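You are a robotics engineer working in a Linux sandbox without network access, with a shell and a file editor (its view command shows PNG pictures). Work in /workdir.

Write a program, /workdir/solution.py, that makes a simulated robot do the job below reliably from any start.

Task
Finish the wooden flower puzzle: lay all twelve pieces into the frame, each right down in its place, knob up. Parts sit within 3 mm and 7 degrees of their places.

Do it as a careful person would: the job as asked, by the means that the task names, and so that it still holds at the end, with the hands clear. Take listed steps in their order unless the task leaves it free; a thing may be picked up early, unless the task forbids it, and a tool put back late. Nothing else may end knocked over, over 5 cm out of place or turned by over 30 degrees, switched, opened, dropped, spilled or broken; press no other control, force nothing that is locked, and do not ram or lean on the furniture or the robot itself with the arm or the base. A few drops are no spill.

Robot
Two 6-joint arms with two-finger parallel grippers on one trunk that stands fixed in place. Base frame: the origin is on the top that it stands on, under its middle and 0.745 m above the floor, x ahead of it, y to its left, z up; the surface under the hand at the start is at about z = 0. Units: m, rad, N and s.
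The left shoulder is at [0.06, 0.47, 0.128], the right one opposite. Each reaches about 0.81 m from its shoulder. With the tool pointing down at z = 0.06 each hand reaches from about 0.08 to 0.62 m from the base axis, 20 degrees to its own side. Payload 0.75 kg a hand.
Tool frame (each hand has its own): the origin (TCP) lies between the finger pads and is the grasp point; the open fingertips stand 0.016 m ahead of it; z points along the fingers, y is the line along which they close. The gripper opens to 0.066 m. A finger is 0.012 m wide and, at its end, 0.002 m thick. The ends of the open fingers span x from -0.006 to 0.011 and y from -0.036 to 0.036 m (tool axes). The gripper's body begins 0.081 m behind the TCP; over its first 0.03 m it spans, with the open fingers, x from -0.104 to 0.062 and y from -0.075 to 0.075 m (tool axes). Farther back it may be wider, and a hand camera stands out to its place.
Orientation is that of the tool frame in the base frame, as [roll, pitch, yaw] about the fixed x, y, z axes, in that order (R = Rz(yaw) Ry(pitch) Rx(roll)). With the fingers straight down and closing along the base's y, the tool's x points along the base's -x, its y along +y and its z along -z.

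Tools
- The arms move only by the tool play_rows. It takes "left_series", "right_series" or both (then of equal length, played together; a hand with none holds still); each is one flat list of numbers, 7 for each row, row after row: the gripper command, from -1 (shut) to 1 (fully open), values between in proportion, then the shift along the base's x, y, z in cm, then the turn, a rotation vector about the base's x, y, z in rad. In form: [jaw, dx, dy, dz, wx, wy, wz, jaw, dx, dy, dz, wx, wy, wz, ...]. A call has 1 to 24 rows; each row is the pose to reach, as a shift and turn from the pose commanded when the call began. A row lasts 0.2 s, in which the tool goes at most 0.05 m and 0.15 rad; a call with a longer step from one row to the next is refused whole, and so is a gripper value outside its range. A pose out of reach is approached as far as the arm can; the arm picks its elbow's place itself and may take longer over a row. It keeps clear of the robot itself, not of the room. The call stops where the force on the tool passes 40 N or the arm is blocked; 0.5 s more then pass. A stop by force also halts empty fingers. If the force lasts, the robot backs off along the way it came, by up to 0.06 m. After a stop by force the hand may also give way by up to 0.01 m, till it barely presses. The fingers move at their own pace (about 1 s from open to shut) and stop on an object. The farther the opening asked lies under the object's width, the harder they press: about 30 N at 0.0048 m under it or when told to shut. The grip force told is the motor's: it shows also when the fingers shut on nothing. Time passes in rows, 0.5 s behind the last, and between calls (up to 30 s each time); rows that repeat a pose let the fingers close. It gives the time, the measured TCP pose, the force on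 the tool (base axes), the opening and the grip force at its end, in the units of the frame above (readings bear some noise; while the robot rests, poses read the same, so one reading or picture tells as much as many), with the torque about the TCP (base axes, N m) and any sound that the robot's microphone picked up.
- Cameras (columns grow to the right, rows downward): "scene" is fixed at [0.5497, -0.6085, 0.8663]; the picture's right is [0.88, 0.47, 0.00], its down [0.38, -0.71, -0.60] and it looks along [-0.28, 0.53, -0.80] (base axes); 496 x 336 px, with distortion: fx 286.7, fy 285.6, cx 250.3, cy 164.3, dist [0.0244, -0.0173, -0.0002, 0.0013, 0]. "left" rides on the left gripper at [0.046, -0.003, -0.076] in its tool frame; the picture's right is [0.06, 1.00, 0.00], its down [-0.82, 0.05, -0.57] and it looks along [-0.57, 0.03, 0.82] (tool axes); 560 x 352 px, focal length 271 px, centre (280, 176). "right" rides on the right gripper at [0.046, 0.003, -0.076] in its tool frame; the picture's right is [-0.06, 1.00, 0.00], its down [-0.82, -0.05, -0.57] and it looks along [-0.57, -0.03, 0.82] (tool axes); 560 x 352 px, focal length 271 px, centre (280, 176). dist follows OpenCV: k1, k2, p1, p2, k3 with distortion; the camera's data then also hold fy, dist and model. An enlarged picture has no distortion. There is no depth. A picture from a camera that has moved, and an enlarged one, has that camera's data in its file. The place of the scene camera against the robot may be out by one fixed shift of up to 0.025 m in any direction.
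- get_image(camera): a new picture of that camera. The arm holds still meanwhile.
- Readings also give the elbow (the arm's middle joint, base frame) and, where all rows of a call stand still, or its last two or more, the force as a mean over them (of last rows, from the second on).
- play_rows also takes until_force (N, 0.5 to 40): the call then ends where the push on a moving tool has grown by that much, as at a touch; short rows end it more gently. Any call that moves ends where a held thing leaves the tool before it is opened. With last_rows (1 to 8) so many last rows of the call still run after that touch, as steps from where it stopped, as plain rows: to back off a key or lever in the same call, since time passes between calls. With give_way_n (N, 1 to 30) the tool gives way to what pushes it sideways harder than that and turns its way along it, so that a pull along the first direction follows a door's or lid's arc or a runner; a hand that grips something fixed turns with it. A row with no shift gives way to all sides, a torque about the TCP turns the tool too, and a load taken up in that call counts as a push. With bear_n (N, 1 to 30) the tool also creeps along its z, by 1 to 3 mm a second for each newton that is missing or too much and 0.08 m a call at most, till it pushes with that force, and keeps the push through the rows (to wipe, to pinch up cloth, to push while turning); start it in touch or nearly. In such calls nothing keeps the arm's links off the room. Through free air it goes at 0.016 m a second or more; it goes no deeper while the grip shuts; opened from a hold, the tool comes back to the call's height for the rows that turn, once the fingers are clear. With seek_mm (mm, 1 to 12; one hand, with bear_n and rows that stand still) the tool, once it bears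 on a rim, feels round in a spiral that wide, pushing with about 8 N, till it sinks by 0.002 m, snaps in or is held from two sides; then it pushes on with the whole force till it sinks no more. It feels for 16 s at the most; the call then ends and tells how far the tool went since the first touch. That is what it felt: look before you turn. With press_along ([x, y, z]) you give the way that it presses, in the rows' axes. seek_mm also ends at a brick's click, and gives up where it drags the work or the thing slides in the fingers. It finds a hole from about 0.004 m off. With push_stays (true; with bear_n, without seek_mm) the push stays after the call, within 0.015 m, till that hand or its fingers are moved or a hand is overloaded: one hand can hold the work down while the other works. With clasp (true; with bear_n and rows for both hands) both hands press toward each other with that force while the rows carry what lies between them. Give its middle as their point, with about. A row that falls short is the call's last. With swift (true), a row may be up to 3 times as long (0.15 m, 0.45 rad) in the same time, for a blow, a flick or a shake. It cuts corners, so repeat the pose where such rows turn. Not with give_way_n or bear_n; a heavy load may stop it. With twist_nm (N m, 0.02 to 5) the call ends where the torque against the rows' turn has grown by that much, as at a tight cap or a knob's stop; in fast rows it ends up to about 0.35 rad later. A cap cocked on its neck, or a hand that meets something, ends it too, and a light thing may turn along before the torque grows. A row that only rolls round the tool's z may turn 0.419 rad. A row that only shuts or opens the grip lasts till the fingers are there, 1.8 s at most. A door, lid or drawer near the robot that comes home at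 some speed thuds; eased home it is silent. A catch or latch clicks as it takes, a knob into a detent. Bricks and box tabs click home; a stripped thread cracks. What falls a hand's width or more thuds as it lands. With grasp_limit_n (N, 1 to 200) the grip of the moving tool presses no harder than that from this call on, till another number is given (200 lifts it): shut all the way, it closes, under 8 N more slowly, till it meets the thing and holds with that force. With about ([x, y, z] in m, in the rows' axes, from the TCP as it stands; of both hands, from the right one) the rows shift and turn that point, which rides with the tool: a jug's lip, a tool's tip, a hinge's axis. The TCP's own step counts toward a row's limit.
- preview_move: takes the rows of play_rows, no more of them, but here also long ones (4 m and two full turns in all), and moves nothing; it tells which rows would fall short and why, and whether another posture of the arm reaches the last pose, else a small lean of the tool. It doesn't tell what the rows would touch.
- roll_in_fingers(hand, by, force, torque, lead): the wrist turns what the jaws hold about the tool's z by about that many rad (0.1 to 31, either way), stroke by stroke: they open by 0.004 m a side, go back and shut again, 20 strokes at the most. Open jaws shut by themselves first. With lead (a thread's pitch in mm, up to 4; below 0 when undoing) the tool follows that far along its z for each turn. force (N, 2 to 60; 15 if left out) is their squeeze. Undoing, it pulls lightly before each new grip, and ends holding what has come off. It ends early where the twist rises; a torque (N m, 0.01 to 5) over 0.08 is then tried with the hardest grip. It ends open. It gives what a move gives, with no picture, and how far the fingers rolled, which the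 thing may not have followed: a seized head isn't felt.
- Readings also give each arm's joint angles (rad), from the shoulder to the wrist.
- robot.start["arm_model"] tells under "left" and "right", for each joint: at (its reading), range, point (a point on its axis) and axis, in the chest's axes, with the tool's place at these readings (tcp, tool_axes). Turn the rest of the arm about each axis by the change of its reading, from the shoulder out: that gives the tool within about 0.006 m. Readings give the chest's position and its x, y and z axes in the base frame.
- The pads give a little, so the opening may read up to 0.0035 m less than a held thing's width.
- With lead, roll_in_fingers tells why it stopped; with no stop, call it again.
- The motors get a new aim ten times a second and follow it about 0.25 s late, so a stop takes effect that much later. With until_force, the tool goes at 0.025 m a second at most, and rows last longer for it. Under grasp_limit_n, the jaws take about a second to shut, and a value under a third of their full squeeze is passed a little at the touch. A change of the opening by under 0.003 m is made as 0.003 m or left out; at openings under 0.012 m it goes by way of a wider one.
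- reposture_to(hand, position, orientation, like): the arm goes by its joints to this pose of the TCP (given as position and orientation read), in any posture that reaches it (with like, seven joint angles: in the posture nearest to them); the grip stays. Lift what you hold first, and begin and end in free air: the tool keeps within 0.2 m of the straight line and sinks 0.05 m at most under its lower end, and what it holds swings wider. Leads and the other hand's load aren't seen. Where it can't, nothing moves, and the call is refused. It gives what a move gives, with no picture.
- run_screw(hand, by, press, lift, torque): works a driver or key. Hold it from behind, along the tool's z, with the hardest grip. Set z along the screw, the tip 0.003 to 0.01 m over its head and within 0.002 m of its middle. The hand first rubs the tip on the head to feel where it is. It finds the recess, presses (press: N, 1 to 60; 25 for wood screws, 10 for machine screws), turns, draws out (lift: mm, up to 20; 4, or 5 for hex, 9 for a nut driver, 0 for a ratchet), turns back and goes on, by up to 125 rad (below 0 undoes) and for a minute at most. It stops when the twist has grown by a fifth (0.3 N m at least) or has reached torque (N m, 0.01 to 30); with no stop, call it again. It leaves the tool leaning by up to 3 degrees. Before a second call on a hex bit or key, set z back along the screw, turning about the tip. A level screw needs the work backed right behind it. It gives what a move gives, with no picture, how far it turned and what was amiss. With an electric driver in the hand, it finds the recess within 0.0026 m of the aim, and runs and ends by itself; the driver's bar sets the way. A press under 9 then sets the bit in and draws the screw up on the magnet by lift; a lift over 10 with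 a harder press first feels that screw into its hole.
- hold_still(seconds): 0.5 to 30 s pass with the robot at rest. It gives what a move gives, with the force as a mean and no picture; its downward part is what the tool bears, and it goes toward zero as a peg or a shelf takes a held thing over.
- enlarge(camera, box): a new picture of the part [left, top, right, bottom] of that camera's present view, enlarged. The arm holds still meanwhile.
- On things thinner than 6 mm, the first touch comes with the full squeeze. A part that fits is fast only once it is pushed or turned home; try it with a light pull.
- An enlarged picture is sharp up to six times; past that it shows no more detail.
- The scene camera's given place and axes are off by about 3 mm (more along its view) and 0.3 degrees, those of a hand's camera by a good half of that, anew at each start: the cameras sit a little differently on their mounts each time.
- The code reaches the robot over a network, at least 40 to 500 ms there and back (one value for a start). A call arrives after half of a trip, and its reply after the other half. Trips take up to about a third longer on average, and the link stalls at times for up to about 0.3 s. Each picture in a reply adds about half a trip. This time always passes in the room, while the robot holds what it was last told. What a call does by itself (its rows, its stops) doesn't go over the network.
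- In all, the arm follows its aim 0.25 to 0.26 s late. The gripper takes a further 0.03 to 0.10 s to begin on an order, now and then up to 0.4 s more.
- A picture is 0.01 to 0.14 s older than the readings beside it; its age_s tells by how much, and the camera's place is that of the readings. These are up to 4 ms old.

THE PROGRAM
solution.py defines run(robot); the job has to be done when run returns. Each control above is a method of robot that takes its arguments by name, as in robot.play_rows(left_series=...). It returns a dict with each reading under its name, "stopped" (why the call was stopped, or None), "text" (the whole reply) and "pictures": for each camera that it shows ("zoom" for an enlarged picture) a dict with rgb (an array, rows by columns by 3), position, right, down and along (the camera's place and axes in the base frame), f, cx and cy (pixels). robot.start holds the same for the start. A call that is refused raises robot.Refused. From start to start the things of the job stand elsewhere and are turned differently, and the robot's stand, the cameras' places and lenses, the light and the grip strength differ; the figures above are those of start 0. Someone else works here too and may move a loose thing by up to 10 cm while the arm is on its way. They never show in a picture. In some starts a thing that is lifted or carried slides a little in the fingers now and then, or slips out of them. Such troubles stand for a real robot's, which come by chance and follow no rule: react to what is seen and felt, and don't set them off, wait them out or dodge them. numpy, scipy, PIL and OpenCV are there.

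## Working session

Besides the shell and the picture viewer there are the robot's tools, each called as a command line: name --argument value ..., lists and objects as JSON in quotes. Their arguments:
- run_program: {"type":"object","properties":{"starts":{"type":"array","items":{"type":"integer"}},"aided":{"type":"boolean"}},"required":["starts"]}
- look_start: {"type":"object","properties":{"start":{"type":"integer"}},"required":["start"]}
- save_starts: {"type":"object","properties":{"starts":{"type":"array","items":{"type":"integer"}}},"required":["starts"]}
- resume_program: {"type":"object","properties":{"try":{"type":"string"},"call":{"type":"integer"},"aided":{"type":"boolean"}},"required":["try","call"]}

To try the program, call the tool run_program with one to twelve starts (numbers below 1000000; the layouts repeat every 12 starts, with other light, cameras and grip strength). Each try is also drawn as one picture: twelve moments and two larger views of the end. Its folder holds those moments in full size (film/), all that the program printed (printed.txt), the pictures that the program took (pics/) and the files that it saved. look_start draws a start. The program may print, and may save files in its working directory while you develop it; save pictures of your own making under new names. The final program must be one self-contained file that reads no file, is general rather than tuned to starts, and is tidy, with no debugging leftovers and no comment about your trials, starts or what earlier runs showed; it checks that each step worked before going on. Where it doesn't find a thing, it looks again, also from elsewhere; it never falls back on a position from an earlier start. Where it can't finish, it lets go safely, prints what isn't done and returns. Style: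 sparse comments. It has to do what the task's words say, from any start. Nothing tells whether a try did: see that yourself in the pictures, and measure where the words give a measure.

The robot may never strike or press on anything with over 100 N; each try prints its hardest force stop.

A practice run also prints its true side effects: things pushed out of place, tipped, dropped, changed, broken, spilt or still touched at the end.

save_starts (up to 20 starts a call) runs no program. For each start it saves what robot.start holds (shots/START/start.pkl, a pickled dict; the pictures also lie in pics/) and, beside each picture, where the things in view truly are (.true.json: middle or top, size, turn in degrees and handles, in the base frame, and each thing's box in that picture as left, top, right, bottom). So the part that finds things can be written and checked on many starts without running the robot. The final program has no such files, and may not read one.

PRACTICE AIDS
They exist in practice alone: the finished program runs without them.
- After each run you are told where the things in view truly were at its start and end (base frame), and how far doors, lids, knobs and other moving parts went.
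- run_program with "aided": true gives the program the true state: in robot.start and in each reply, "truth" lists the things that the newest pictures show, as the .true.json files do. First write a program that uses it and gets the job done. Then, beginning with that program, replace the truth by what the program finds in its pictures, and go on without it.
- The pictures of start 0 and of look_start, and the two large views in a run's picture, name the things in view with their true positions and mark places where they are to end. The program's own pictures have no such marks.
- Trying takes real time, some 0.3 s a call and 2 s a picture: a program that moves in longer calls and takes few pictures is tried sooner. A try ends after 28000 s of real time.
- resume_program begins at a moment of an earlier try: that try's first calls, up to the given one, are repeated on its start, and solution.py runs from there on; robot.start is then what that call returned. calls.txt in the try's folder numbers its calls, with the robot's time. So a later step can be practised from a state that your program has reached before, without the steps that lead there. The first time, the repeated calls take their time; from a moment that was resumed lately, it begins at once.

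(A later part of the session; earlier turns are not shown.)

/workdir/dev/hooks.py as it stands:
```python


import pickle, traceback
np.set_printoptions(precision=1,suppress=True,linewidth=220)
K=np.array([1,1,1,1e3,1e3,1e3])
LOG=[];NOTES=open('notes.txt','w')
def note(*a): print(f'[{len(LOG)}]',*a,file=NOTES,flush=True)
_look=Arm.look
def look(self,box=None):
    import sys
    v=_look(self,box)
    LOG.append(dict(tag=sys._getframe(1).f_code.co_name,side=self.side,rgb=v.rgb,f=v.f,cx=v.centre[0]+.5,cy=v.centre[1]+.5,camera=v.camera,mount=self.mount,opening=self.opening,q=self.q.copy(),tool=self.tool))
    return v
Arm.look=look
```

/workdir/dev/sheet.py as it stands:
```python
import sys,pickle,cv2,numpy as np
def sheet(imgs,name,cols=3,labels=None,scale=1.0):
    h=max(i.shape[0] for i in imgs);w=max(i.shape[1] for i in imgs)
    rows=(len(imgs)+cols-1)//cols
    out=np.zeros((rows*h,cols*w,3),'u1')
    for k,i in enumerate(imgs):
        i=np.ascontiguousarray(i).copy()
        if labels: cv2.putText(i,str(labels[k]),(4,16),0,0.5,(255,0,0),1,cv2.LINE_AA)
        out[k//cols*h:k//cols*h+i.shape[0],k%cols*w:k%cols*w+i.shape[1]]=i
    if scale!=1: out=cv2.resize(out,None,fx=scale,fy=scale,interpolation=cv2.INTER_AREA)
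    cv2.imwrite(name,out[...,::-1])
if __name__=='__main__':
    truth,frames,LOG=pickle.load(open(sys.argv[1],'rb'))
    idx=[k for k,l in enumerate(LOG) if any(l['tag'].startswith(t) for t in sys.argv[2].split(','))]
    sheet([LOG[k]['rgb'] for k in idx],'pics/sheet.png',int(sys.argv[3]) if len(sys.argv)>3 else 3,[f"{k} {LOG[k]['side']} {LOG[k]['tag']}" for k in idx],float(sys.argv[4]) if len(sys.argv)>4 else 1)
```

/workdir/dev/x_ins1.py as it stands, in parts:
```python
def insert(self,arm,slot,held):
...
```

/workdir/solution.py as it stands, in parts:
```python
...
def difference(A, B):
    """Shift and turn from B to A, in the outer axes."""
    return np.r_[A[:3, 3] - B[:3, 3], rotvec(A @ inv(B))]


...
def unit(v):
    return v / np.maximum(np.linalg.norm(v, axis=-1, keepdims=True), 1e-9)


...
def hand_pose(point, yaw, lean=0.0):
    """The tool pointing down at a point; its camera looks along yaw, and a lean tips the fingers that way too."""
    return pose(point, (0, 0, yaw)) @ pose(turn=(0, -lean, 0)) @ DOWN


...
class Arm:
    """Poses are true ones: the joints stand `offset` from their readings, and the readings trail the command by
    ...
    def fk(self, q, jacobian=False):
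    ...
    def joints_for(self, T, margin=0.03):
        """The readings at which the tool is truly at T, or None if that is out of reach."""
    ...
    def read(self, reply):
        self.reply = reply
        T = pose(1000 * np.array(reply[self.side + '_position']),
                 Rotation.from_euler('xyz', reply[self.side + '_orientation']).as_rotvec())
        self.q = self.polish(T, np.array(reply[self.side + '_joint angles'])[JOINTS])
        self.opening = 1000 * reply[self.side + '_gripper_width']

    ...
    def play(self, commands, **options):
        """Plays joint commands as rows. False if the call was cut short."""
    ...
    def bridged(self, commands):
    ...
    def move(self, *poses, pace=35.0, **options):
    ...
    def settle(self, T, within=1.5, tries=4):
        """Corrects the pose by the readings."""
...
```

```bash
cd /workdir; cat dev/x_rep.py; ls runs | tail -20; python -c "import mujoco" ; cat runs/012_start0/notes.txt | cut -c1-230 | sed -n 1,40p
```

```text
def run(robot):
    rng=np.random.default_rng(0);out=[]
    for side,p,yaw in (('right',(330,-30,110),1.0),('left',(260,40,110),-2.0)):
        a=Arm(robot,side)
        a.move(hand_pose(p,yaw));a.settle(hand_pose(p,yaw),1)
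        q0=a.q.copy();c0=a.q+a.sag
        a.play([c0])
        for joints in ([0,2,5],[3,4],[1]):
          for amp,n in ((.012,1),(.03,1),(.03,4)):
            for rep in range(8):
                m=np.zeros(6);m[joints]=1
                d=m*(0 if rep<3 else rng.uniform(-.004,.004,6))
                far=c0-m*(amp+FRICTION);end=c0+d+m*FRICTION
                a.play([far,far]+[far+(end-far)*k/n for k in range(1,n+1)]+[end])
                q1=a.q.copy()
                a.play([end-m*FRICTION]*2)
                out.append((side,joints,amp,n,d,q1-q0,a.q-q0))
        a.move(hand_pose((280,a.sign*400,220),0))
    pickle.dump(out,open('rep.pkl','wb'))
003_start0
004_start11
004_start8
005_start11
006_start0
006_start11
007_start11
007_start3
008_start11
008_start3
009_start0
010_start0
010_start1
010_start3
010_start4
011_start4
011_start7
012_start0
013_start0
013_start5
[24] [('small leaf', np.float64(0.68), array([250., 257.])), ('large leaf', np.float64(0.74), array([332., 379.])), ('petal', np.float64(0.66), array([461., 169.])), ('petal', np.float64(0.63), array([345., 267.])), ('stalk', np.f
[26] ===== large leaf left 0.0 [225.   0.]
[27] pick 32 0.69 135 [-0.1  0.1 -0.3  0.3 -1.4 -3.3] [-0.2 -0.9  1.9 -2.1 10.4  1.1]
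[28] pick 0 0.65 118 [-0.  -0.4  0.1  0.4 -0.9  2. ] [-0.7 -0.2 -0.5 -1.3 -3.1  4.9]
[28] grip 10.5 30.3
[29] held 0.68 67 change [20.5 -2.3 -5.9] knob [2.3 0.7 6.8] axis [ 4.5 18.8]
[30] held 0.61 66 change [4.9 2.4 1.2] knob [2.2 0.8 6.7] axis [ 2.1 23.7]
[31] frame 40 0.76 129 [ 0.4  0.1 -0.1 -0.7 -0.2 -1.8] err [-0.2  0.1 39.7  1.3 -0.3  1.8]
[32] frame 12 0.68 101 [-0.1  0.1  0.1  1.6 -1.9  0.8] err [ 0.6 -1.4  8.  -0.2 -0.7  3.4]
[33] frame 10 0.64 101 [-0.1 -0.3 -0.1 -0.  -0.2 -0. ] err [ 0.5 -0.6  9.1 -0.4 -1.8  1.3]
[34] frame 10 0.62 103 [0.2 0.1 0.2 0.5 0.2 0.4] err [-0.2 -0.7  9.7 -0.5  1.3  0.8]
[34] bear [-1.6  0.6  7.9  4.3  8.4  0.5] [-1.3  2.8  2.6] time: 140.2 left_position: [0.3631, 0.0405, 0.046] left_orientation: [3.103, 0.031, -2.834] left_wrist_force: [2.3, -3.1, 2.1] left_mean force: [2.11, -3.45, 1.05] left_ft
[34] seek [ 1.8 -0.2 -0.1 -0.2 -0.1  4.3] 17.1 [ 0.6 -1.4  4.4] time: 157.3 left_position: [0.3606, 0.0426, 0.038] left_orientation: [3.094, 0.028, -2.831] left_wrist_force: [4.2, -7.3, 3.9] left_mean force: [0.07, -0.37, 8.23] le
[35] held 0.63 66 change [26.5 13.5 -6.3] knob [2.1 0.9 5.3] axis [-11.1  50.2]
[37] RESULT large leaf 0.69 0.6 [-0.2  0.3  0.9  1.8 -2.1 10.8]
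[39] ===== long leaf right 0.0 [0. 0.]
[40] pick 32 0.72 123 [ 0.3  0.3  0.  -1.7  6.7 -0.3] [ 2.7  1.  -2.7 11.5  2.8  7.6]
[41] pick 0 0.73 120 [-0.4 -0.3  0.5 -0.7  1.4 -0.2] [ 1.5  1.6 -0.1  3.9  2.1 -0.6]
[41] grip 10.0 29.6
[42] held 0.8 62 change [-12.   19.5  -1.3] knob [3.6 1.1 8. ] axis [-19.7 -10.1]
[43] held 0.77 63 change [10.6 -9.  -2.2] knob [3.6 1.1 8.7] axis [-10.8   0.5]
[44] frame 40 0.73 175 [-0.7  1.8  0.1 -0.3  0.4  5.4] err [ 2.2 -0.9 36.4  0.3  0.7 -0.7]
[45] frame 12 0.72 160 [-0.1 -0.2  0.3 -0.3  0.4 -0.9] err [ 0.1 -2.3 10.1 -2.3 -3.2 -1.1]
[46] frame 10 0.74 160 [ 0.2 -0.2 -0.4 -0.2  0.6 -0.3] err [-0.1 -1.6 12.5 -0.2 -3.7 -0.8]
[47] frame 10 0.73 153 [-0.2 -0.1  0.1 -0.7 -0.7 -0.4] err [ 0.4 -1.8  9.5 -0.3 -3.7 -0.3]
[47] bear [-1.9  2.6  9.5 10.3  9.5  1.2] [-3.7 -3.   0.8] time: 212.0 left_position: [0.2832, 0.4081, 0.2279] left_orientation: [3.107, 0.016, 3.124] left_wrist_force: [0.6, -0.4, 0.5] left_mean force: [0.1, -0.14, 0.26] left_ft_
[47] seek [ 1.4  1.8  0.  27.1 28.8  6.1] 13.1 [-2.2 -2.7  0.8] time: 225.1 left_position: [0.2832, 0.4081, 0.2279] left_orientation: [3.109, 0.016, 3.124] left_wrist_force: [0.4, -0.3, -0.3] left_mean force: [0.38, -0.03, 0.16] l
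[48] held 0.58 63 change [-49.5  20.9   7.7] knob [5.8 0.4 3.3] axis [-31.4 -49.1]
[50] RESULT long leaf 0.8 0.68 [ 0.7 -0.1  0.1 -4.6  0.6  3.7]
[52] ===== broad leaf right 0.03 [180.   -6.9]
[53] pick 32 0.73 117 [ 0.1 -0.3 -0.6  2.6  0.5 -0.7] [-0.3 -0.2  1.   3.8  9.2 -1.8]
[54] pick 0 0.63 111 [-0.1  0.4  0.5  3.   1.  -0. ] [ 1.1 -0.2  0.3  2.   0.1  3.1]
[54] grip 10.0 29.6
[55] held 0.62 57 change [ 3.  -0.5 21. ] knob [4.3 1.4 7.7] axis [120.9  10.8]
[56] held 0.72 56 change [-13.4  12.9  -2. ] knob [4.3 1.3 7.2] axis [108.1  -2.7]
[57] frame 40 0.76 142 [-0.7  1.2  0.5 -0.   2.5  5.2] err [-2.   1.2 40.1  0.6  2.8 -4.1]
[58] frame 12 0.73 111 [-0.  -0.2 -0.  -1.4  0.5  0.3] err [-1.8  0.2 11.3 -2.   4.7 -1.9]
[59] frame 10 0.71 106 [ 0.   0.2 -0.1 -0.2  0.4 -0.9] err [-1.   0.6  8.   0.6 -2.4  3.5]
[60] frame 10 0.75 119 [-0.2 -0.3  0.1  0.6 -0.8  0.3] err [-4.2  1.2  9.3  2.   7.4  2.1]
[60] bear [-3.   1.2  6.2  3.9 11.7  2.5] [2.2 5.2 8.9] time: 269.1 left_position: [0.2832, 0.4081, 0.2279] left_orientation: [3.109, 0.016, 3.126] left_wrist_force: [-0.1, -0.5, 0.0] left_mean force: [0.11, 0.09, 0.1] left_ft_tor
```

View /workdir/start0/pics/000_scene.png

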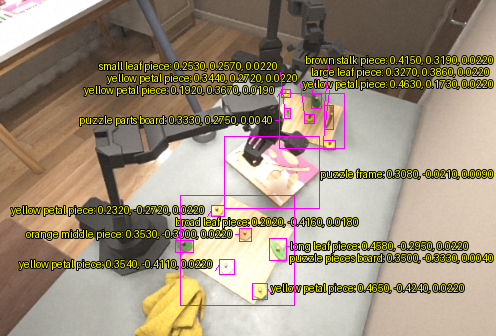

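```bash
cd /workdir; cat > dev/x_stiff.py <<'EOF'
def run(robot):
    rng=np.random.default_rng(0);out=[]
    a=Arm(robot,'right')
    def log(tag):
        r=a.reply
        out.append((tag,a.command.copy(),a.q.copy(),np.r_[r['right_wrist_force'],r['right_ft_torque']],r.get('right_mean force'),a.fk(a.q,True)[1],a.fk(a.q),r['time']))
    a.jaw=0
    T=hand_pose((290,-335,70),0.3)
    a.move(T);a.settle(T,1)
    c0=a.q+a.sag
    for k in range(40):
        c=c0+rng.uniform(-1,1,6)*[.01,.02,.02,.01,.01,.01]
        a.play([c]*3);log('air')
    a.move(T);a.settle(T,1)
    q0=a.q.copy();s=a.sag.copy()
    for z in np.r_[np.arange(44,4,-2.)]:
        q=a.joints_for(hand_pose((290,-335,z),0.3))
        a.play(a.bridged([q+s])+[q+s]*2);log('down')
    c0=a.command.copy()
    for j in range(6):
        for d in (.5,1,.5,0,-.5,-1,-.5,0):
            c=c0.copy();c[j]+=d*[.04,.012,.015,.06,.03,.06][j]
            a.play([c]*3);log('j%d'%j)
    a.move(T)
    pickle.dump(out,open('stiff.pkl','wb'))
EOF
cat src/[a-g]_*.py dev/hooks.py dev/x_stiff.py > solution.py
```

```text
(no output)
```

run_program --starts '[0]' --aided true

```text
start 0: the program ran to its end; ended at 139 s after 119 calls; force stops 3, the hardest at 51 N; side effects: none; picture: runs/014_start0/film.png
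truly, at the start (base frame, m): puzzle frame middle [0.308, -0.021, 0.009], turned 162.0 degrees; yellow petal piece middle [0.463, 0.173, 0.022], turned 125.0 degrees; yellow petal piece middle [0.344, 0.272, 0.022], turned 84.0 degrees; yellow petal piece middle [0.192, 0.367, 0.019], turned -60.0 degrees; yellow petal piece middle [0.465, -0.424, 0.022], turned 158.0 degrees; yellow petal piece middle [0.354, -0.411, 0.022], turned 24.0 degrees; yellow petal piece middle [0.232, -0.272, 0.022], turned 174.0 degrees; orange middle piece middle [0.353, -0.3, 0.022], turned -80.0 degrees; large leaf piece middle [0.327, 0.386, 0.022], turned 124.0 degrees; long leaf piece middle [0.458, -0.295, 0.022], turned 151.0 degrees; broad leaf piece middle [0.202, -0.416, 0.018], turned -175.0 degrees; small leaf piece middle [0.253, 0.257, 0.022], turned -54.0 degrees; brown stalk piece middle [0.415, 0.319, 0.022], turned -80.0 degrees; puzzle pieces board middle [0.35, -0.333, 0.004], turned -92.0 degrees; puzzle parts board middle [0.333, 0.275, 0.004], turned -85.0 degrees
truly, at the end (base frame, m): puzzle frame middle [0.308, -0.021, 0.009], turned 162.0 degrees; yellow petal piece middle [0.463, 0.173, 0.022], turned 125.0 degrees; yellow petal piece middle [0.344, 0.272, 0.022], turned 84.0 degrees; yellow petal piece middle [0.192, 0.367, 0.019], turned -60.0 degrees; yellow petal piece middle [0.467, -0.423, 0.022], turned 158.0 degrees; yellow petal piece middle [0.356, -0.41, 0.022], turned 24.0 degrees; yellow petal piece middle [0.234, -0.271, 0.022], turned 174.0 degrees; orange middle piece middle [0.355, -0.299, 0.022], turned -80.0 degrees; large leaf piece middle [0.327, 0.386, 0.022], turned 124.0 degrees; long leaf piece middle [0.459, -0.294, 0.022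], turned 151.0 degrees; broad leaf piece middle [0.203, -0.415, 0.018], turned -174.0 degrees; small leaf piece middle [0.253, 0.257, 0.022], turned -54.0 degrees; brown stalk piece middle [0.415, 0.319, 0.022], turned -80.0 degrees; puzzle pieces board middle [0.352, -0.332, 0.004], turned -92.0 degrees; yellow t-shirt middle [0.305, -0.586, 0.028], its own corners (two of the hem, then the upper outer ends) [[0.242, -0.568, 0.002], [0.271, -0.655, 0.002], [0.301, -0.682, 0.001], [0.261, -0.504, 0.001]], the middle of its top edge [0.405, -0.607, 0.002], 20% lying open; puzzle parts board middle [0.333, 0.275, 0.004], turned -85.0 degrees
```

```bash
cd /workdir; cat > dev/t18.py <<'EOF'
import pickle,numpy as np
np.set_printoptions(precision=2,suppress=True,linewidth=200)
o=pickle.load(open('runs/014_start0/stiff.pkl','rb'))
def tau(r):
    J=r[5].copy();J[:3]/=1000
    w=r[3].copy()
    if r[4] is not None: w[:3]=r[4]
    return J.T@w
A=[r for r in o if r[0]=='air']
L=np.array([r[1]-r[2] for r in A]);T=np.array([tau(r) for r in A])
for j in range(6):
    p=np.polyfit(L[:,j],T[:,j],1);print(j,p,'res',(T[:,j]-np.polyval(p,L[:,j])).std().round(3),'lag sd',(L[:,j].std()*1e3).round(1),'mean',(L[:,j].mean()*1e3).round(1),'tau sd',T[:,j].std().round(2))
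for r in o:
    if r[0]!='air': print(r[0],((r[1]-r[2])*1e3).round(0),r[6][:3,3].round(1),np.array(r[4]).round(1),tau(r))
EOF
python dev/t18.py
```

```text
0 [-30.07   0.28] res 0.122 lag sd 4.0 mean 9.9 tau sd 0.17
1 [-49.83   1.02] res 0.531 lag sd 6.5 mean 18.3 tau sd 0.62
2 [-174.91   -0.77] res 0.751 lag sd 6.8 mean -3.9 tau sd 1.41
3 [-19.43  -0.33] res 0.137 lag sd 3.3 mean -16.8 tau sd 0.15
4 [-48.76  -0.84] res 0.682 lag sd 2.6 mean -14.7 tau sd 0.69
5 [-6.79  0.13] res 0.07 lag sd 5.2 mean 19.0 tau sd 0.08
down [  9.  29.  -5. -18.  -9.  15.] [ 289.5 -335.3   45.5] [0.8 0.4 2.7] [-0.15 -0.67 -0.86  0.1  -0.06  0.13]
down [ 10.  31.  -2. -18. -14.  16.] [ 289.8 -335.2   44.7] [0.7 0.2 3.3] [-0.13 -0.89 -0.99  0.03 -0.09  0.08]
down [ 10.  33.  -5. -18. -12.  18.] [ 289.6 -335.5   42.8] [0.3 0.4 3.5] [-0.02 -0.84 -0.89  0.11  0.02  0.08]
down [ 10.  32.  -4. -18. -12.  17.] [ 289.8 -335.3   40.7] [0.6 0.7 2.8] [-0.03 -0.71 -0.87  0.12 -0.07  0.11]
down [ 10.  28.  -4. -18. -10.  18.] [ 289.9 -335.3   37.7] [0.7 0.5 3. ] [-0.11 -0.78 -0.93  0.1  -0.08  0.12]
down [ 11.  29.  -5. -18.  -9.  19.] [ 289.8 -335.5   35.6] [1.1 0.1 3.1] [-0.16 -0.83 -1.03 -0.02 -0.13  0.04]
down [ 10.  31.  -5. -18. -12.  19.] [ 289.5 -335.5   34.3] [1.2 0.1 3.3] [-0.16 -0.87 -1.07 -0.03 -0.1   0.04]
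down [  9.  28.  -3. -16. -11.  16.] [ 290.  -335.2   31.8] [ 0.9 -0.4  3. ] [-0.22 -0.79 -0.85 -0.07 -0.05  0.02]
down [  8.  29.  -3. -16. -11.  16.] [ 289.8 -335.2   29.9] [0.5 0.4 3. ] [-0.08 -0.75 -0.83  0.08 -0.04  0.1 ]
down [  8.  33.  -3. -16. -15.  16.] [ 289.6 -335.3   29. ] [0.7 0.6 3. ] [-0.07 -0.76 -0.9   0.12 -0.06  0.12]
down [ 10.  31.  -5. -18. -10.  19.] [ 289.7 -335.3   26.1] [0.6 0.9 3.3] [-0.   -0.87 -1.03  0.19 -0.11  0.13]
down [  9.  33.  -3. -15. -14.  16.] [ 289.8 -335.5   25. ] [0.4 0.6 3.5] [ 0.02 -0.92 -0.95  0.12 -0.06  0.08]
down [  8.  34.  -2. -15. -16.  15.] [ 289.8 -335.2   23.5] [0.1 0.5 5.8] [ 0.04 -1.46 -1.29  0.1   0.06  0.06]
down [  9.  40.  -0. -18. -23.  19.] [ 289.8 -335.2   23.4] [-1.5  0.1 10.6] [ 0.13 -2.52 -1.64  0.16  0.41  0.09]
down [  9.  45.   2. -18. -31.  19.] [ 289.8 -335.2   23.3] [-4.  -2.8 22.1] [-0.18 -4.99 -2.45  0.03  1.33  0.08]
down [  9.  50.   4. -18. -38.  19.] [ 289.8 -335.2   23.2] [-5.9 -4.3 30.2] [-0.24 -6.81 -3.16 -0.01  1.9   0.05]
down [  8.  58.   4. -17. -41.  18.] [ 289.8 -335.1   23.1] [-7.  -5.1 37.1] [-0.25 -8.41 -4.04 -0.06  2.22  0.04]Traceback (most recent call last):
  File "/workdir/dev/t18.py", line 14, in <module>
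    if r[0]!='air': print(r[0],((r[1]-r[2])*1e3).round(0),r[6][:3,3].round(1),np.array(r[4]).round(1),tau(r))
                                                                              ~~~~~~~~~~~~~~~~~~~~^^^
TypeError: unsupported operand type(s) for *: 'NoneType' and 'float'
```

```bash
cd /workdir; sed -i 's/np.array(r\[4\]).round(1)/r[3][:3].round(1)/' dev/t18.py; sed -i "s/if r\[0\]!='air': print/print/" dev/t18.py; python dev/t18.py | sed -n '7,30p;63,200p' | cut -c1-150; head -30 runs/014_start0/calls.txt | cut -c1-200 | tail -5
```

```text
air [ 13.  11. -11. -24. -12.  27.] [ 290.5 -333.8   73.1] [ 0.   0.4 -4.9] [-0.07  1.14  1.03 -0.04 -0.09 -0.  ]
air [ 11.  25.   1. -14. -12.  13.] [ 287.  -333.9   70. ] [ 0.1 -0.9  2.6] [-0.13 -0.68 -1.07 -0.04 -0.42  0.05]
air [ 13.  12.   3. -17. -18.  23.] [ 285.5 -336.2   72.5] [ 5.3  1.7 -1. ] [-0.26 -0.05 -1.79 -0.18 -1.09 -0.04]
air [  6.  26. -11. -18. -19.  27.] [ 290.7 -334.5   75.6] [-4.4 -2.3  0. ] [ 0.19  0.56  2.11  0.16  1.11 -0.01]
air [  9.  23.   3. -14. -17.  19.] [ 281.7 -336.2   69.1] [1.6 0.2 1.6] [-0.09 -0.58 -1.01 -0.2  -0.31 -0.09]
air [  8.  22.  -9. -19. -16.  12.] [ 289.1 -331.1   74.5] [-3.6 -2.4 -1.6] [-0.24  0.31  1.81  0.04  0.86  0.11]
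air [  6.  24.   7. -20. -19.  17.] [ 283.5 -336.2   65.7] [-0.7  1.   1.7] [ 0.09 -0.79 -1.    0.31 -0.23  0.16]
air [  8.   6.  -7. -13. -16.  22.] [ 287.2 -333.1   68.5] [ 0.3  0.1 -3.7] [ 0.    1.06  1.05 -0.19  0.07 -0.12]
air [  5.  25.   4. -17. -14.  11.] [ 285.6 -338.2   67.1] [0.8 1.1 2.3] [ 0.12 -0.72 -0.95  0.26 -0.29  0.13]
air [ 11.   8.  -8. -14. -15.  17.] [ 287.9 -335.3   70.2] [ 1.   1.9 -3.7] [ 0.1   0.96  0.71  0.02 -0.03  0.03]
air [ 13.  11. -10. -18. -13.  24.] [ 292.1 -333.2   73.6] [-0.5 -1.1 -2.9] [ 0.04  1.03  1.36 -0.02  0.34 -0.06]
air [  9.  20.   2. -18. -15.  22.] [ 290.9 -335.7   68.4] [-0.3  0.4  1.1] [ 0.15 -0.16  0.39  0.13  0.36 -0.03]
air [ 14.  19.   7. -13. -16.  21.] [ 290.4 -335.9   68. ] [ 0.9 -0.4  2.4] [-0.21 -0.8  -0.96 -0.06 -0.24  0.05]
air [ 12.   9.   3. -12. -14.  14.] [ 285.5 -335.1   66.9] [ 6.   3.1 -0.4] [-0.28 -0.2  -2.1  -0.2  -1.17 -0.05]
air [  2.  20.   1.  -9. -18.  12.] [ 285.6 -333.9   67. ] [1.8 0.9 1.3] [ 0.12 -0.32 -1.03 -0.01 -0.4  -0.02]
air [  9.  25. -13. -12. -14.  12.] [ 287.  -332.    69.1] [-4.3 -4.5 -1.4] [-0.17  0.4   2.02 -0.3   0.96 -0.14]
air [  3.  26.   2. -16. -18.   7.] [ 282.6 -336.8   64.3] [1.2 1.9 1. ] [ 0.22 -0.64 -1.06  0.33 -0.22  0.12]
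air [ 15.  23. -16. -21. -16.  21.] [ 285.4 -335.1   65.9] [-2.7 -1.9 -2.9] [-0.11  0.66  1.48  0.    0.57  0.02]
air [  7.  17.  -3. -19.  -9.  19.] [ 287.2 -338.5   66. ] [ 5.6  4.1 -0.7] [ 0.25 -0.14 -1.9   0.3  -1.19  0.1 ]
air [ 18.  15.  -3. -19. -10.  21.] [ 282.6 -340.1   64.7] [ 5.7  3.3 -0.6] [-0.2  -0.13 -2.04 -0.1  -1.21  0.03]
air [ 10.  13.  -3. -16. -15.  23.] [ 282.8 -338.7   64.7] [ 3.3  1.8 -0.3] [ 0.09  0.08 -1.27 -0.06 -0.78 -0.03]
air [ 13.   8.  -8. -20. -18.  20.] [ 289.3 -332.8   72.7] [ 0.6 -0.8 -4.6] [-0.21  1.08  1.1  -0.14 -0.06 -0.04]
air [ 13.  23.  -2. -19. -14.  24.] [ 289.1 -332.8   72.8] [-0.3 -0.9  0.6] [-0.31 -0.04 -0.14 -0.22 -0.17 -0.04]
air [ 11.  15.   0. -15. -12.  13.] [ 286.3 -333.2   70.9] [5.6 1.9 0. ] [-0.19 -0.11 -1.8  -0.03 -1.07  0.06]
down [  8.  58.   4. -17. -41.  18.] [ 289.8 -335.1   23.1] [-7.1 -5.2 37.7] [-0.25 -8.41 -4.04 -0.06  2.22  0.04]
down [  8.  19.   0. -16. -12.  18.] [ 290.  -334.1   23.5] [-0.3  0.2  0.9] [ 0.05 -0.26 -0.17  0.07 -0.01  0.04]
down [  8.  19.   0. -16. -12.  18.] [ 291.8 -333.3   23.6] [-0.3  0.   3.1] [ 0.22 -8.02 -2.75  0.16  2.32  0.03]
down [  8.  19.   0. -16. -12.  18.] [ 291.9 -333.2   23.5] [ 0.8 -0.3  3.1] [-0.08 -8.58 -2.89  0.04  2.49  0.05]
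j0 [  9.  20.  -1. -13.  -8.  16.] [ 289.8 -329.    23.5] [2.6 0.  0.2] [-0.3  -0.34 -0.98 -0.34 -0.36 -0.12]
j0 [ 11.  19.  -1. -19. -12.  17.] [ 286.3 -324.6   23.5] [0.1 0.  0. ] [-0.04  0.18  0.41  0.    0.24  0.05]
j0 [  5.  20.  -1. -19. -12.  20.] [ 288.1 -327.9   23.6] [-0.1  1.3  0.1] [ 0.15 -0.03 -0.38  0.17 -0.13  0.03]
j0 [  4.  20.  -1. -19. -12.  21.] [ 290.8 -332.1   23.6] [1.1 1.9 0. ] [ 0.15 -0.14 -0.61  0.03 -0.26 -0.07]
j0 [  4.  21.  -1. -18. -10.  20.] [ 294.1 -336.7   23.8] [-0.2  0.6  1.4] [ 0.15 -0.29 -0.36  0.02 -0.   -0.04]
j0 [  3.  20.   1. -21. -14.  22.] [ 296.1 -341.    23.8] [-3.5 -1.5  1.2] [ 0.48 -0.1   0.96  0.26  0.6  -0.01]
j0 [ 19.  20.  -1. -21.  -8.  22.] [ 295.9 -339.6   23.5] [-0.8 -2.7  0. ] [-0.34 -0.44 -0.33 -0.12 -0.08  0.05]
j0 [ 14.  20.  -1. -17.  -7.  20.] [ 293.2 -334.2   23.6] [ 0.9 -1.1  0.1] [-0.38 -0.53 -0.8  -0.19 -0.35 -0.  ]
j1 [ 13.  26.  -1. -17.  -7.  20.] [ 292.9 -334.    23.6] [ 1.6 -0.9  2.3] [-0.47 -0.64 -0.62 -0.25  0.02  0.  ]
j1 [ 14.  30.   0. -18.  -9.  21.] [ 293.  -334.    23.4] [-4.2 -4.3  8.9] [-0.36 -1.92 -0.07 -0.15  0.85 -0.01]
j1 [ 14.  23.   1. -19. -11.  22.] [ 293.  -334.    23.4] [ 0.9 -1.   5. ] [-0.23 -1.1  -0.58 -0.13  0.2  -0.03]
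j1 [ 14.  18.   2. -19. -11.  22.] [ 293.  -334.    23.5] [-0.8 -1.1  1.5] [-0.28 -0.39  0.26 -0.13  0.24 -0.01]
j1 [ 13.  12.   2. -16. -12.  19.] [ 293.  -334.    23.6] [ 1.8 -1.2 -1.4] [-0.27  0.11 -0.26 -0.15 -0.28 -0.03]
j1 [ 14.   6.   1. -17.  -8.  21.] [ 293.6 -333.7   23.7] [ 4.   1.8 -2.4] [-0.29  0.23 -1.12 -0.17 -0.78 -0.04]
j1 [ 13.  13.   1. -17.  -8.  20.] [ 293.5 -333.7   23.8] [ 3.3  0.7 -1.9] [-0.23  0.11 -1.08 -0.11 -0.79 -0.02]
j1 [ 11.  19.   1. -18. -10.  18.] [ 292.7 -333.3   23.7] [ 0.3 -0.6  0.4] [-0.22 -0.3  -0.61 -0.15 -0.31 -0.05]
j2 [ 10.  21.   5. -17.  -4.  17.] [ 292.6 -333.3   23.4] [3.5 1.7 3.3] [-0.01 -1.98 -2.7   0.   -0.77 -0.  ]
j2 [ 10.  23.  10. -16.  -3.  16.] [ 292.2 -333.5   23.5] [2.7 0.8 4.2] [ 0.03 -2.1  -3.36 -0.04 -1.19 -0.05]
j2 [ 10.  23.   3. -17.  -7.  17.] [ 291.8 -333.8   23.6] [-2.  -0.6  2.4] [-0.01 -0.82 -0.35 -0.04  0.08 -0.02]
j2 [ 11.  21.  -2. -18. -11.  19.] [ 291.6 -333.9   23.7] [-3.7 -2.4  1.2] [ 0.01 -0.04  1.26  0.02  0.68 -0.01]
j2 [ 11.  21.  -9. -18. -10.  18.] [ 292.2 -333.6   23.8] [-3.4 -3.3 -0.4] [-0.17  0.54  1.75 -0.15  0.85 -0.05]
j2 [ 12.  20.  -7. -18. -11.  20.] [ 295.3 -332.    25.5] [-4.3 -3.4  0.6] [-0.25  0.42  2.   -0.11  1.05 -0.01]
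j2 [ 11.  20.   0. -18. -11.  19.] [ 295.1 -331.9   25.5] [-0.8 -2.7  1.7] [-0.17 -0.22  0.36 -0.21  0.25 -0.07]
j2 [  8.  20.   1. -15.  -4.  14.] [ 293.7 -332.3   24. ] [2.8 0.8 0.5] [-0.16 -0.56 -1.4  -0.11 -0.48 -0.03]
j3 [10. 21.  0. -8. -4. 17.] [ 292.3 -330.    24.2] [ 2.4  0.4 -0.1] [-0.13 -0.4  -1.32 -0.22 -0.71 -0.12]
j3 [  8.  18.   2. -10.  -4.  11.] [ 290.  -325.6   23.9] [ 2.5  1.5 -0.4] [-0.1  -0.47 -1.43 -0.05 -0.73  0.  ]
j3 [  8.  20.  -0. -18.  -5.  13.] [ 290.8 -328.8   23.8] [0.1 0.3 0.4] [-0.13 -0.16 -0.38  0.07 -0.2   0.08]
j3 [  9.  20.  -1. -25.  -9.  20.] [ 291.7 -332.2   23.6] [-1.   0.5  0.8] [ 0.19 -0.11  0.36  0.25  0.23  0.1 ]
j3 [  7.  20.  -0. -20.  -8.  16.] [ 294.3 -335.6   23.9] [-1.9 -0.3  0.9] [ 0.1  -0.5  -0.03  0.19  0.14  0.07]
j3 [  5.  20.  -0. -17.  -7.  14.] [ 296.5 -339.    23.9] [0.5 1.5 2. ] [ 0.16 -0.31 -0.22  0.24  0.1   0.1 ]
j3 [  9.  19.   1. -11. -12.  18.] [ 294.7 -337.4   23.8] [-1.1  0.  -0.4] [ 0.04  0.07  0.48 -0.11  0.18 -0.08]
j3 [  8.  20.   0. -19.  -8.  19.] [ 292.5 -332.4   23.8] [-0.1  0.8  0.8] [ 0.16 -0.28 -0.68  0.04 -0.36 -0.04]
j4 [  8.  20.  -0. -18.  -3.  19.] [ 290.6 -333.6   23.7] [0.9 1.  0.1] [ 0.01 -0.16 -0.26 -0.02 -0.16 -0.03]
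j4 [  8.  20.  -0. -20. -10.  20.] [ 286.6 -335.5   23.5] [-1.9  0.7  0.8] [ 0.13 -0.17  0.1   0.11  0.1   0.04]
j4 [  9.  20.   0. -20. -18.  20.] [ 288.1 -335.    23.7] [-0.3 -1.4  0.7] [-0.04  0.09  0.2   0.02  0.17  0.03]
j4 [  9.  20.  -0. -20.  -7.  21.] [ 292.4 -332.5   23.7] [-0.3  0.3  1.3] [-0.08 -0.11  0.14  0.02  0.25  0.02]
j4 [  8.  20.  -1. -18. -10.  19.] [ 294.5 -331.4   23.7] [-0.4 -0.2  2.1] [-0.23 -0.14 -0.   -0.17  0.14 -0.07]
j4 [  8.  19.   0. -17. -13.  19.] [ 296.9 -330.3   23.9] [-0.9 -2.   1.3] [-0.18 -0.18  0.48 -0.14  0.49 -0.05]
j4 [  8.  20.  -0. -17.  -9.  19.] [ 294.7 -331.3   23.8] [-1.1 -2.   0.8] [-0.03 -0.09  0.46 -0.11  0.24 -0.08]
j4 [  9.  18.   1. -20.  -5.  22.] [ 292.9 -332.2   23.4] [1.3 1.1 0. ] [ 0.07 -0.35 -0.6   0.07 -0.26  0.  ]
j5 [  8.  18.   0. -18.  -5.  21.] [ 292.8 -332.3   23.4] [1.  0.2 0.8] [-0.01 -0.31 -0.5  -0.   -0.25 -0.03]
j5 [  8.  19.  -1. -18.  -4.  29.] [ 292.8 -332.3   23.4] [ 1.2 -0.3  1.2] [ 0.11 -0.41 -0.57  0.   -0.25 -0.06]
j5 [  8.  19.  -1. -18.  -4.  13.] [ 292.7 -332.4   23.4] [0.5 1.3 0.4] [ 0.23 -0.29 -0.41  0.17 -0.2   0.05]
j5 [  8.  20.   0. -19. -13.  12.] [ 291.7 -333.    23.8] [ 0.5  0.9 -0.2] [-0.    0.37  0.65  0.17  0.34  0.13]
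j5 [  7.  20.  -0. -17.  -8.  16.] [ 292.3 -332.5   23.7] [ 0.6 -0.1  2.4] [ 0.06 -0.2  -0.21  0.09  0.05  0.06]
j5 [  7.  19.   0. -17. -11.  11.] [ 291.9 -332.8   23.6] [-3.6 -1.2  1.6] [ 0.02 -0.13  0.77  0.16  0.42  0.11]
j5 [  8.  20.   0. -19.  -8.  23.] [ 292.4 -332.5   23.7] [-0.1 -0.1  2.7] [-0.08 -0.57 -0.37 -0.07  0.15 -0.04]
j5 [  8.  19.   1. -18. -10.  26.] [ 292.4 -332.5   23.7] [-1.5 -1.9  0.2] [ 0.   -0.11  0.5  -0.08  0.26 -0.08]
26 30.4 s play_rows
27 31.5 s play_rows
28 32.7 s play_rows
29 33.9 s play_rows
30 35.1 s play_rows
```

```bash
cd /workdir; cat dev/lib.py; cat > dev/t19.py <<'EOF'
import sys;sys.path.insert(0,'dev')
from lib import *
import pickle
np.set_printoptions(precision=1,suppress=True,linewidth=200)
st=pickle.load(open('shots/0/start.pkl','rb'))
class R: start=st
o=pickle.load(open('runs/013_start0/rep.pkl','rb'))
for side,p,yaw in (('right',(330,-30,110),1.0),):
    a=Arm(R,side);q=a.joints_for(hand_pose(p,yaw));J=a.fk(q,True)[1]
    last=None
    for s,joints,amp,n,d,q1,q2 in o:
        if s==side and not d.any():
            if last!=(joints,amp,n): print(joints,amp,n);last=(joints,amp,n)
            print('   ',q1*1e3,J@q1*[1,1,1,1e3,1e3,1e3],'|',q2*1e3,J@q2*[1,1,1,1e3,1e3,1e3])
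EOF
python dev/t19.py
```

```text
import sys,glob,pickle,time
exec(''.join(open(f).read() for f in sorted(glob.glob('/workdir/src/[a-e]_*.py'))))
sys.path.insert(0,'/workdir/dev')
from sheet import sheet
np.set_printoptions(precision=2,suppress=True,linewidth=170)
def view_of(l): return View(l,l['camera'],l['mount'],l['opening'])
def draw(view,edges,T,img=None,col=(255,0,0),k=1):
    img=cv2.resize(view.rgb,None,fx=k,fy=k,interpolation=cv2.INTER_CUBIC) if img is None else img
    C=inv(view.camera)@T
    e=edges(inv(C)[:3,3]) if callable(edges) else edges
    for P,c in((e.first,col),):
        for p in view.pixels(apply(C,P)):
            if np.abs(p).max()<5000: cv2.circle(img,tuple((((p+.5)*k-.5)*16).round().astype(int)),12,c,-1,cv2.LINE_AA,4)
    return img
def kind_of(name): return next(k for k in KINDS if k.name in name)
[0, 2, 5] 0.012 1
    [-1.3  0.1  1.9  4.3  1.9  0.3] [-0.6 -0.6 -0.6 -1.1  5.7 -2. ] | [-0.  -0.4  2.4  1.2  5.   1.8] [-1.  -1.2 -0.5 -5.3  4.7 -2. ]
    [-0.2 -0.9 14.4  3.5 -1.6 -0.6] [-2.1 -2.3 -3.8 -8.3  9.2  0. ] | [ 0.4 -1.7 13.8  0.4  2.9  0.3] [ -2.2  -3.1  -3.2 -12.6   8.2   0. ]
    [ 0.1 -0.2  9.5  2.4  1.7 -2.2] [-1.8 -1.9 -2.7 -8.1  7.8  2. ] | [ 0.1 -1.2  4.8  2.4  7.4 -2.1] [-1.8 -1.9 -0.8 -8.1  7.8  2. ]
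[0, 2, 5] 0.03 1
    [ 2.  -1.9 14.4  2.2 -3.5 -5.3] [-2.6 -1.5 -3.3 -6.5  6.5  7. ] | [ 2.3 -2.  11.6  0.3  4.4 -2.8] [ -2.9  -2.4  -2.4 -11.8   7.6   5. ]
    [ 3.7 -1.8 22.7  2.5 -9.9  1.4] [-3.8 -1.5 -5.8 -8.   7.8  2. ] | [ 3.5 -2.9 15.2  1.6  1.7  2.3] [ -3.8  -2.2  -3.  -11.1   8.6   1. ]
    [ 1.6 -3.6  6.2  2.1  0.3 -4.7] [-1.8 -0.6  0.  -1.4  3.3  6. ] | [ 1.6 -3.5  6.5  2.1  0.  -4.7] [-1.8 -0.6 -0.1 -1.4  3.3  6. ]
[0, 2, 5] 0.03 4
    [-1.  -3.4  3.2  2.1  2.1 -1.2] [-0.5 -1.   0.8 -0.6  2.8  0. ] | [-0.7 -3.   5.3  2.  -2.3 -0.9] [-0.4 -0.6  0.   1.1  1.7  0. ]
    [ 0.7 -3.7 14.9  0.2 -4.1  4.7] [-1.7 -2.  -2.5 -5.9  3.8 -4. ] | [ 1.7 -3.6 10.  -1.7  3.7  5.8] [-2.  -2.3 -1.1 -9.5  3.8 -4. ]
    [-0.1 -4.4 12.4  3.4 -1.   1.5] [-1.9 -1.9 -1.4 -4.1  6.5 -2. ] | [-0.1 -4.6 11.   3.5  3.5  1.5] [-2.2 -2.4 -0.9 -6.6  8.1 -2. ]
[3, 4] 0.012 1
    [-1.9 -5.  10.6  0.2  3.3  0.1] [-0.8 -3.1 -0.6 -7.6  4.9 -2. ] | [-2.1 -3.8  4.9  0.2  7.9 -0.1] [-0.5 -2.8  0.5 -7.6  4.9 -2. ]
    [-1.5 -4.3  6.8  2.1 -0.5  0.2] [-0.4 -1.4  0.2 -0.6  2.8 -2. ] | [-1.5 -5.1  8.1  2.  -3.1  0.3] [-0.3 -1.2  0.2  1.1  1.7 -2. ]
    [-1.4 -6.7  8.9  2.4  4.7  0.3] [-1.3 -2.6  0.8 -4.7  5.6 -2. ] | [-1.5 -5.4  6.6  2.4  7.7  0.2] [-1.3 -2.7  0.8 -6.4  6.7 -2. ]
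[3, 4] 0.03 1
    [-1.3 -5.2  4.3  3.4  7.8  2.4] [-1.3 -2.1  1.4 -4.1  6.5 -4. ] | [-1.3 -4.7  3.1  3.4  8.5  2.3] [-1.2 -2.   1.5 -4.1  6.5 -4. ]
    [-1.6 -5.2 10.4  3.2 -5.2  2. ] [-0.5 -1.2 -0.4  1.7  2.7 -4. ] | [-1.5 -6.9 13.2  3.3 -3.4  2.2] [-1.1 -2.  -0.4 -0.8  4.3 -4. ]
    [-1.6 -4.9  9.1  0.3  6.7  0.3] [-1.1 -3.3 -0.2 -9.2  6.  -2. ] | [-1.4 -5.3  9.5  2.1 -6.3  2.4] [-0.2 -0.9 -0.1  2.9  0.7 -4. ]
[3, 4] 0.03 4
    [-1.  -4.8  0.6 -0.1  2.2  1. ] [ 0.2 -0.7  2.3  1.7 -1.1 -2. ] | [-1.1 -4.1 -0.7  0.   4.8  0.9] [ 0.1 -0.9  2.3 -0.   0.  -2. ]
    [-0.9 -5.1  3.8  3.3  4.2  2.7] [-1.  -1.3  1.5 -0.8  4.3 -4. ] | [-0.7 -5.4  4.2  3.2  1.   2.9] [-0.8 -0.8  1.5  1.7  2.7 -4. ]
    [-1.3 -6.2  5.9  5.2  0.1  2.2] [-1.  -0.9  1.4  2.8  4.3 -4. ] | [-1.4 -4.6  2.9  0.1  3.7  0.6] [-0.1 -1.5  1.5 -1.7  1.1 -2. ]
[1] 0.012 1
    [-0.6  2.5  1.1  3.3  1.4  3. ] [-0.6 -0.3 -1.6 -2.4  5.4 -4. ] | [-0.8  4.4 -3.5  3.4  8.1  1.9] [-0.7 -0.6 -1.2 -5.8  7.6 -3. ]
    [-0.6 -3.1  0.1  1.   1.   1.3] [-0.  -0.2  1.6  2.2 -0.3 -2. ] | [-0.  -2.3 -2.4 -1.   4.7  2.1] [-0.  -0.4  1.9 -0.5 -0.8 -2. ]
    [-0.6  4.3 -2.   2.2  4.7  1.2] [-0.4 -0.4 -1.6 -4.8  5.5 -2. ] | [-0.6  4.3 -2.   2.2  4.7  1.2] [-0.4 -0.4 -1.6 -4.8  5.5 -2. ]
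[1] 0.03 1
    [-0.6  1.8  4.4  0.2  0.9  1.4] [-0.4 -1.2 -2.2 -5.9  3.8 -2. ] | [-0.6  2.5  4.1  0.3  5.4  1.4] [ -0.9  -1.9  -2.5 -10.1   6.5  -2. ]
    [-0.4  0.7  1.5  2.3  0.8  1.4] [-0.5 -0.3 -0.8 -1.3  3.5 -2. ] | [-0.3  1.7 -0.9  2.3  4.2  1.4] [-0.6 -0.4 -0.6 -3.   4.6 -2. ]
    [-0.9 -0.8  4.   2.1 -5.3  0.9] [ 0.1  0.1 -0.8  2.9  0.7 -2. ] | [-1.1 -1.3  5.2  2.2 -4.   0.7] [-0.1 -0.4 -0.9  1.2  1.8 -2. ]
[1] 0.03 4
    [-0.8  2.7  1.7  3.3 -1.5  2.9] [-0.3  0.  -1.9 -0.8  4.3 -4. ] | [-1.   2.3  3.7  3.3 -1.1  2.7] [-0.5 -0.5 -2.3 -2.5  5.4 -4. ]
    [-1.   3.3 -3.   1.2  1.7  0.8] [ 0.4  0.1 -0.8 -1.   2.1 -2. ] | [-0.4  2.8  0.8  1.2 -1.7  1.5] [ 0.   0.1 -1.7 -1.   2.1 -2. ]
    [-0.7  0.   2.3  3.3  0.6  1. ] [-0.6 -0.4 -0.7 -0.8  4.3 -2. ] | [-0.7  0.2  2.   3.3  2.7  1. ] [-0.8 -0.7 -0.7 -2.5  5.4 -2. ]
```

```bash
cd /workdir; cat > dev/x_down.py <<'EOF'
def run(robot):
    for side,p,yaw in (('right',(330,-30,110),1.0),('right',(250,-100,110),-2.0),('left',(400,60,110),0.5),('left',(280,10,110),-1.0)):
        a=Arm(robot,side)
        T=hand_pose(p,yaw)
        a.move(T);a.settle(T,1)
        rad=unit(np.r_[np.array(p[:2])-a.points[1,:2],0]);B=np.array([rad,np.cross((0,0,1),rad),(0,0,1)])
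        note('==',side,p,a.q.round(2).tolist())
        def rows(*steps):
            r=robot.play_rows(**{side+'_series':[float(v) for s in steps for v in (1,*(np.array(s)/10),0,0,0)]});a.read(r)
            e=difference(a.tool,T)*K
            return np.r_[B@e[:3],B@e[3:]]
        for mode in range(4):
          for rep in range(2):
            out=[rows((0,0,-10),(0,0,-10))]
            if mode==0:
                for k in range(8): out.append(rows(*[(0,0,-2)]*3))
            if mode==1:
                for k in range(8): out.append(rows((0,0,-2)))
            if mode==2:
                for k in range(2): out.append(rows(*[(0,0,-j) for j in range(1,9)]))
            if mode==3:
                for k in range(4): out.append(rows((0,0,-4)))
            out=np.array(out)
            note(mode,'r',out[:,0],'t',out[:,1],'z',out[:,2],'yaw',out[:,5].round(0))
            rows((0,0,26),(0,0,26))
        a.command=a.q+a.sag
        a.move(hand_pose((280,a.sign*400,220),0))
        robot.start.update(a.reply|{'pictures':robot.start['pictures']}) if 0 else None
EOF
python - <<'EOF'
import re
s=open('/workdir/dev/x_down.py').read()
s=s.replace("def run(robot):\n","def run(robot):\n    arms={s:Arm(robot,s) for s in ('left','right')}\n").replace("a=Arm(robot,side)","a=arms[side]").replace("        a.command=a.q+a.sag\n","").replace("        robot.start.update(a.reply|{'pictures':robot.start['pictures']}) if 0 else None\n","")
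open('/workdir/dev/x_down.py','w').write(s)
EOF
cat src/[a-g]_*.py dev/hooks.py dev/x_down.py > solution.py
```

```text
(no output)
```

run_program --starts '[0]' --aided true

```text
start 0: the program ran to its end; ended at 278 s after 259 calls; force stops 0; side effects: none; picture: runs/015_start0/film.png
truly, at the start (base frame, m): puzzle frame middle [0.308, -0.021, 0.009], turned 162.0 degrees; yellow petal piece middle [0.463, 0.173, 0.022], turned 125.0 degrees; yellow petal piece middle [0.344, 0.272, 0.022], turned 84.0 degrees; yellow petal piece middle [0.192, 0.367, 0.019], turned -60.0 degrees; yellow petal piece middle [0.465, -0.424, 0.022], turned 158.0 degrees; yellow petal piece middle [0.354, -0.411, 0.022], turned 24.0 degrees; yellow petal piece middle [0.232, -0.272, 0.022], turned 174.0 degrees; orange middle piece middle [0.353, -0.3, 0.022], turned -80.0 degrees; large leaf piece middle [0.327, 0.386, 0.022], turned 124.0 degrees; long leaf piece middle [0.458, -0.295, 0.022], turned 151.0 degrees; broad leaf piece middle [0.202, -0.416, 0.018], turned -175.0 degrees; small leaf piece middle [0.253, 0.257, 0.022], turned -54.0 degrees; brown stalk piece middle [0.415, 0.319, 0.022], turned -80.0 degrees; puzzle pieces board middle [0.35, -0.333, 0.004], turned -92.0 degrees; puzzle parts board middle [0.333, 0.275, 0.004], turned -85.0 degrees
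truly, at the end (base frame, m): puzzle frame middle [0.308, -0.021, 0.009], turned 162.0 degrees; yellow petal piece middle [0.463, 0.173, 0.022], turned 125.0 degrees; yellow petal piece middle [0.344, 0.272, 0.022], turned 84.0 degrees; yellow petal piece middle [0.192, 0.367, 0.019], turned -60.0 degrees; yellow petal piece middle [0.465, -0.424, 0.022], turned 158.0 degrees; yellow petal piece middle [0.354, -0.411, 0.022], turned 24.0 degrees; yellow petal piece middle [0.232, -0.272, 0.022], turned 174.0 degrees; orange middle piece middle [0.353, -0.3, 0.022], turned -80.0 degrees; large leaf piece middle [0.327, 0.386, 0.022], turned 124.0 degrees; long leaf piece middle [0.458, -0.295, 0.022], turned 151.0 degrees; broad leaf piece middle [0.202, -0.416, 0.018], turned -175.0 degrees; small leaf piece middle [0.253, 0.257, 0.022], turned -54.0 degrees; brown stalk piece middle [0.415, 0.319, 0.022], turned -80.0 degrees; puzzle pieces board middle [0.35, -0.333, 0.004], turned -92.0 degrees; puzzle parts board middle [0.333, 0.275, 0.004], turned -85.0 degrees; yellow t-shirt middle [0.305, -0.586, 0.028], its own corners (two of the hem, then the upper outer ends) [[0.242, -0.568, 0.002], [0.271, -0.655, 0.002], [0.301, -0.682, 0.001], [0.261, -0.504, 0.001]], the middle of its top edge [0.405, -0.607, 0.002], 20% lying open
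```

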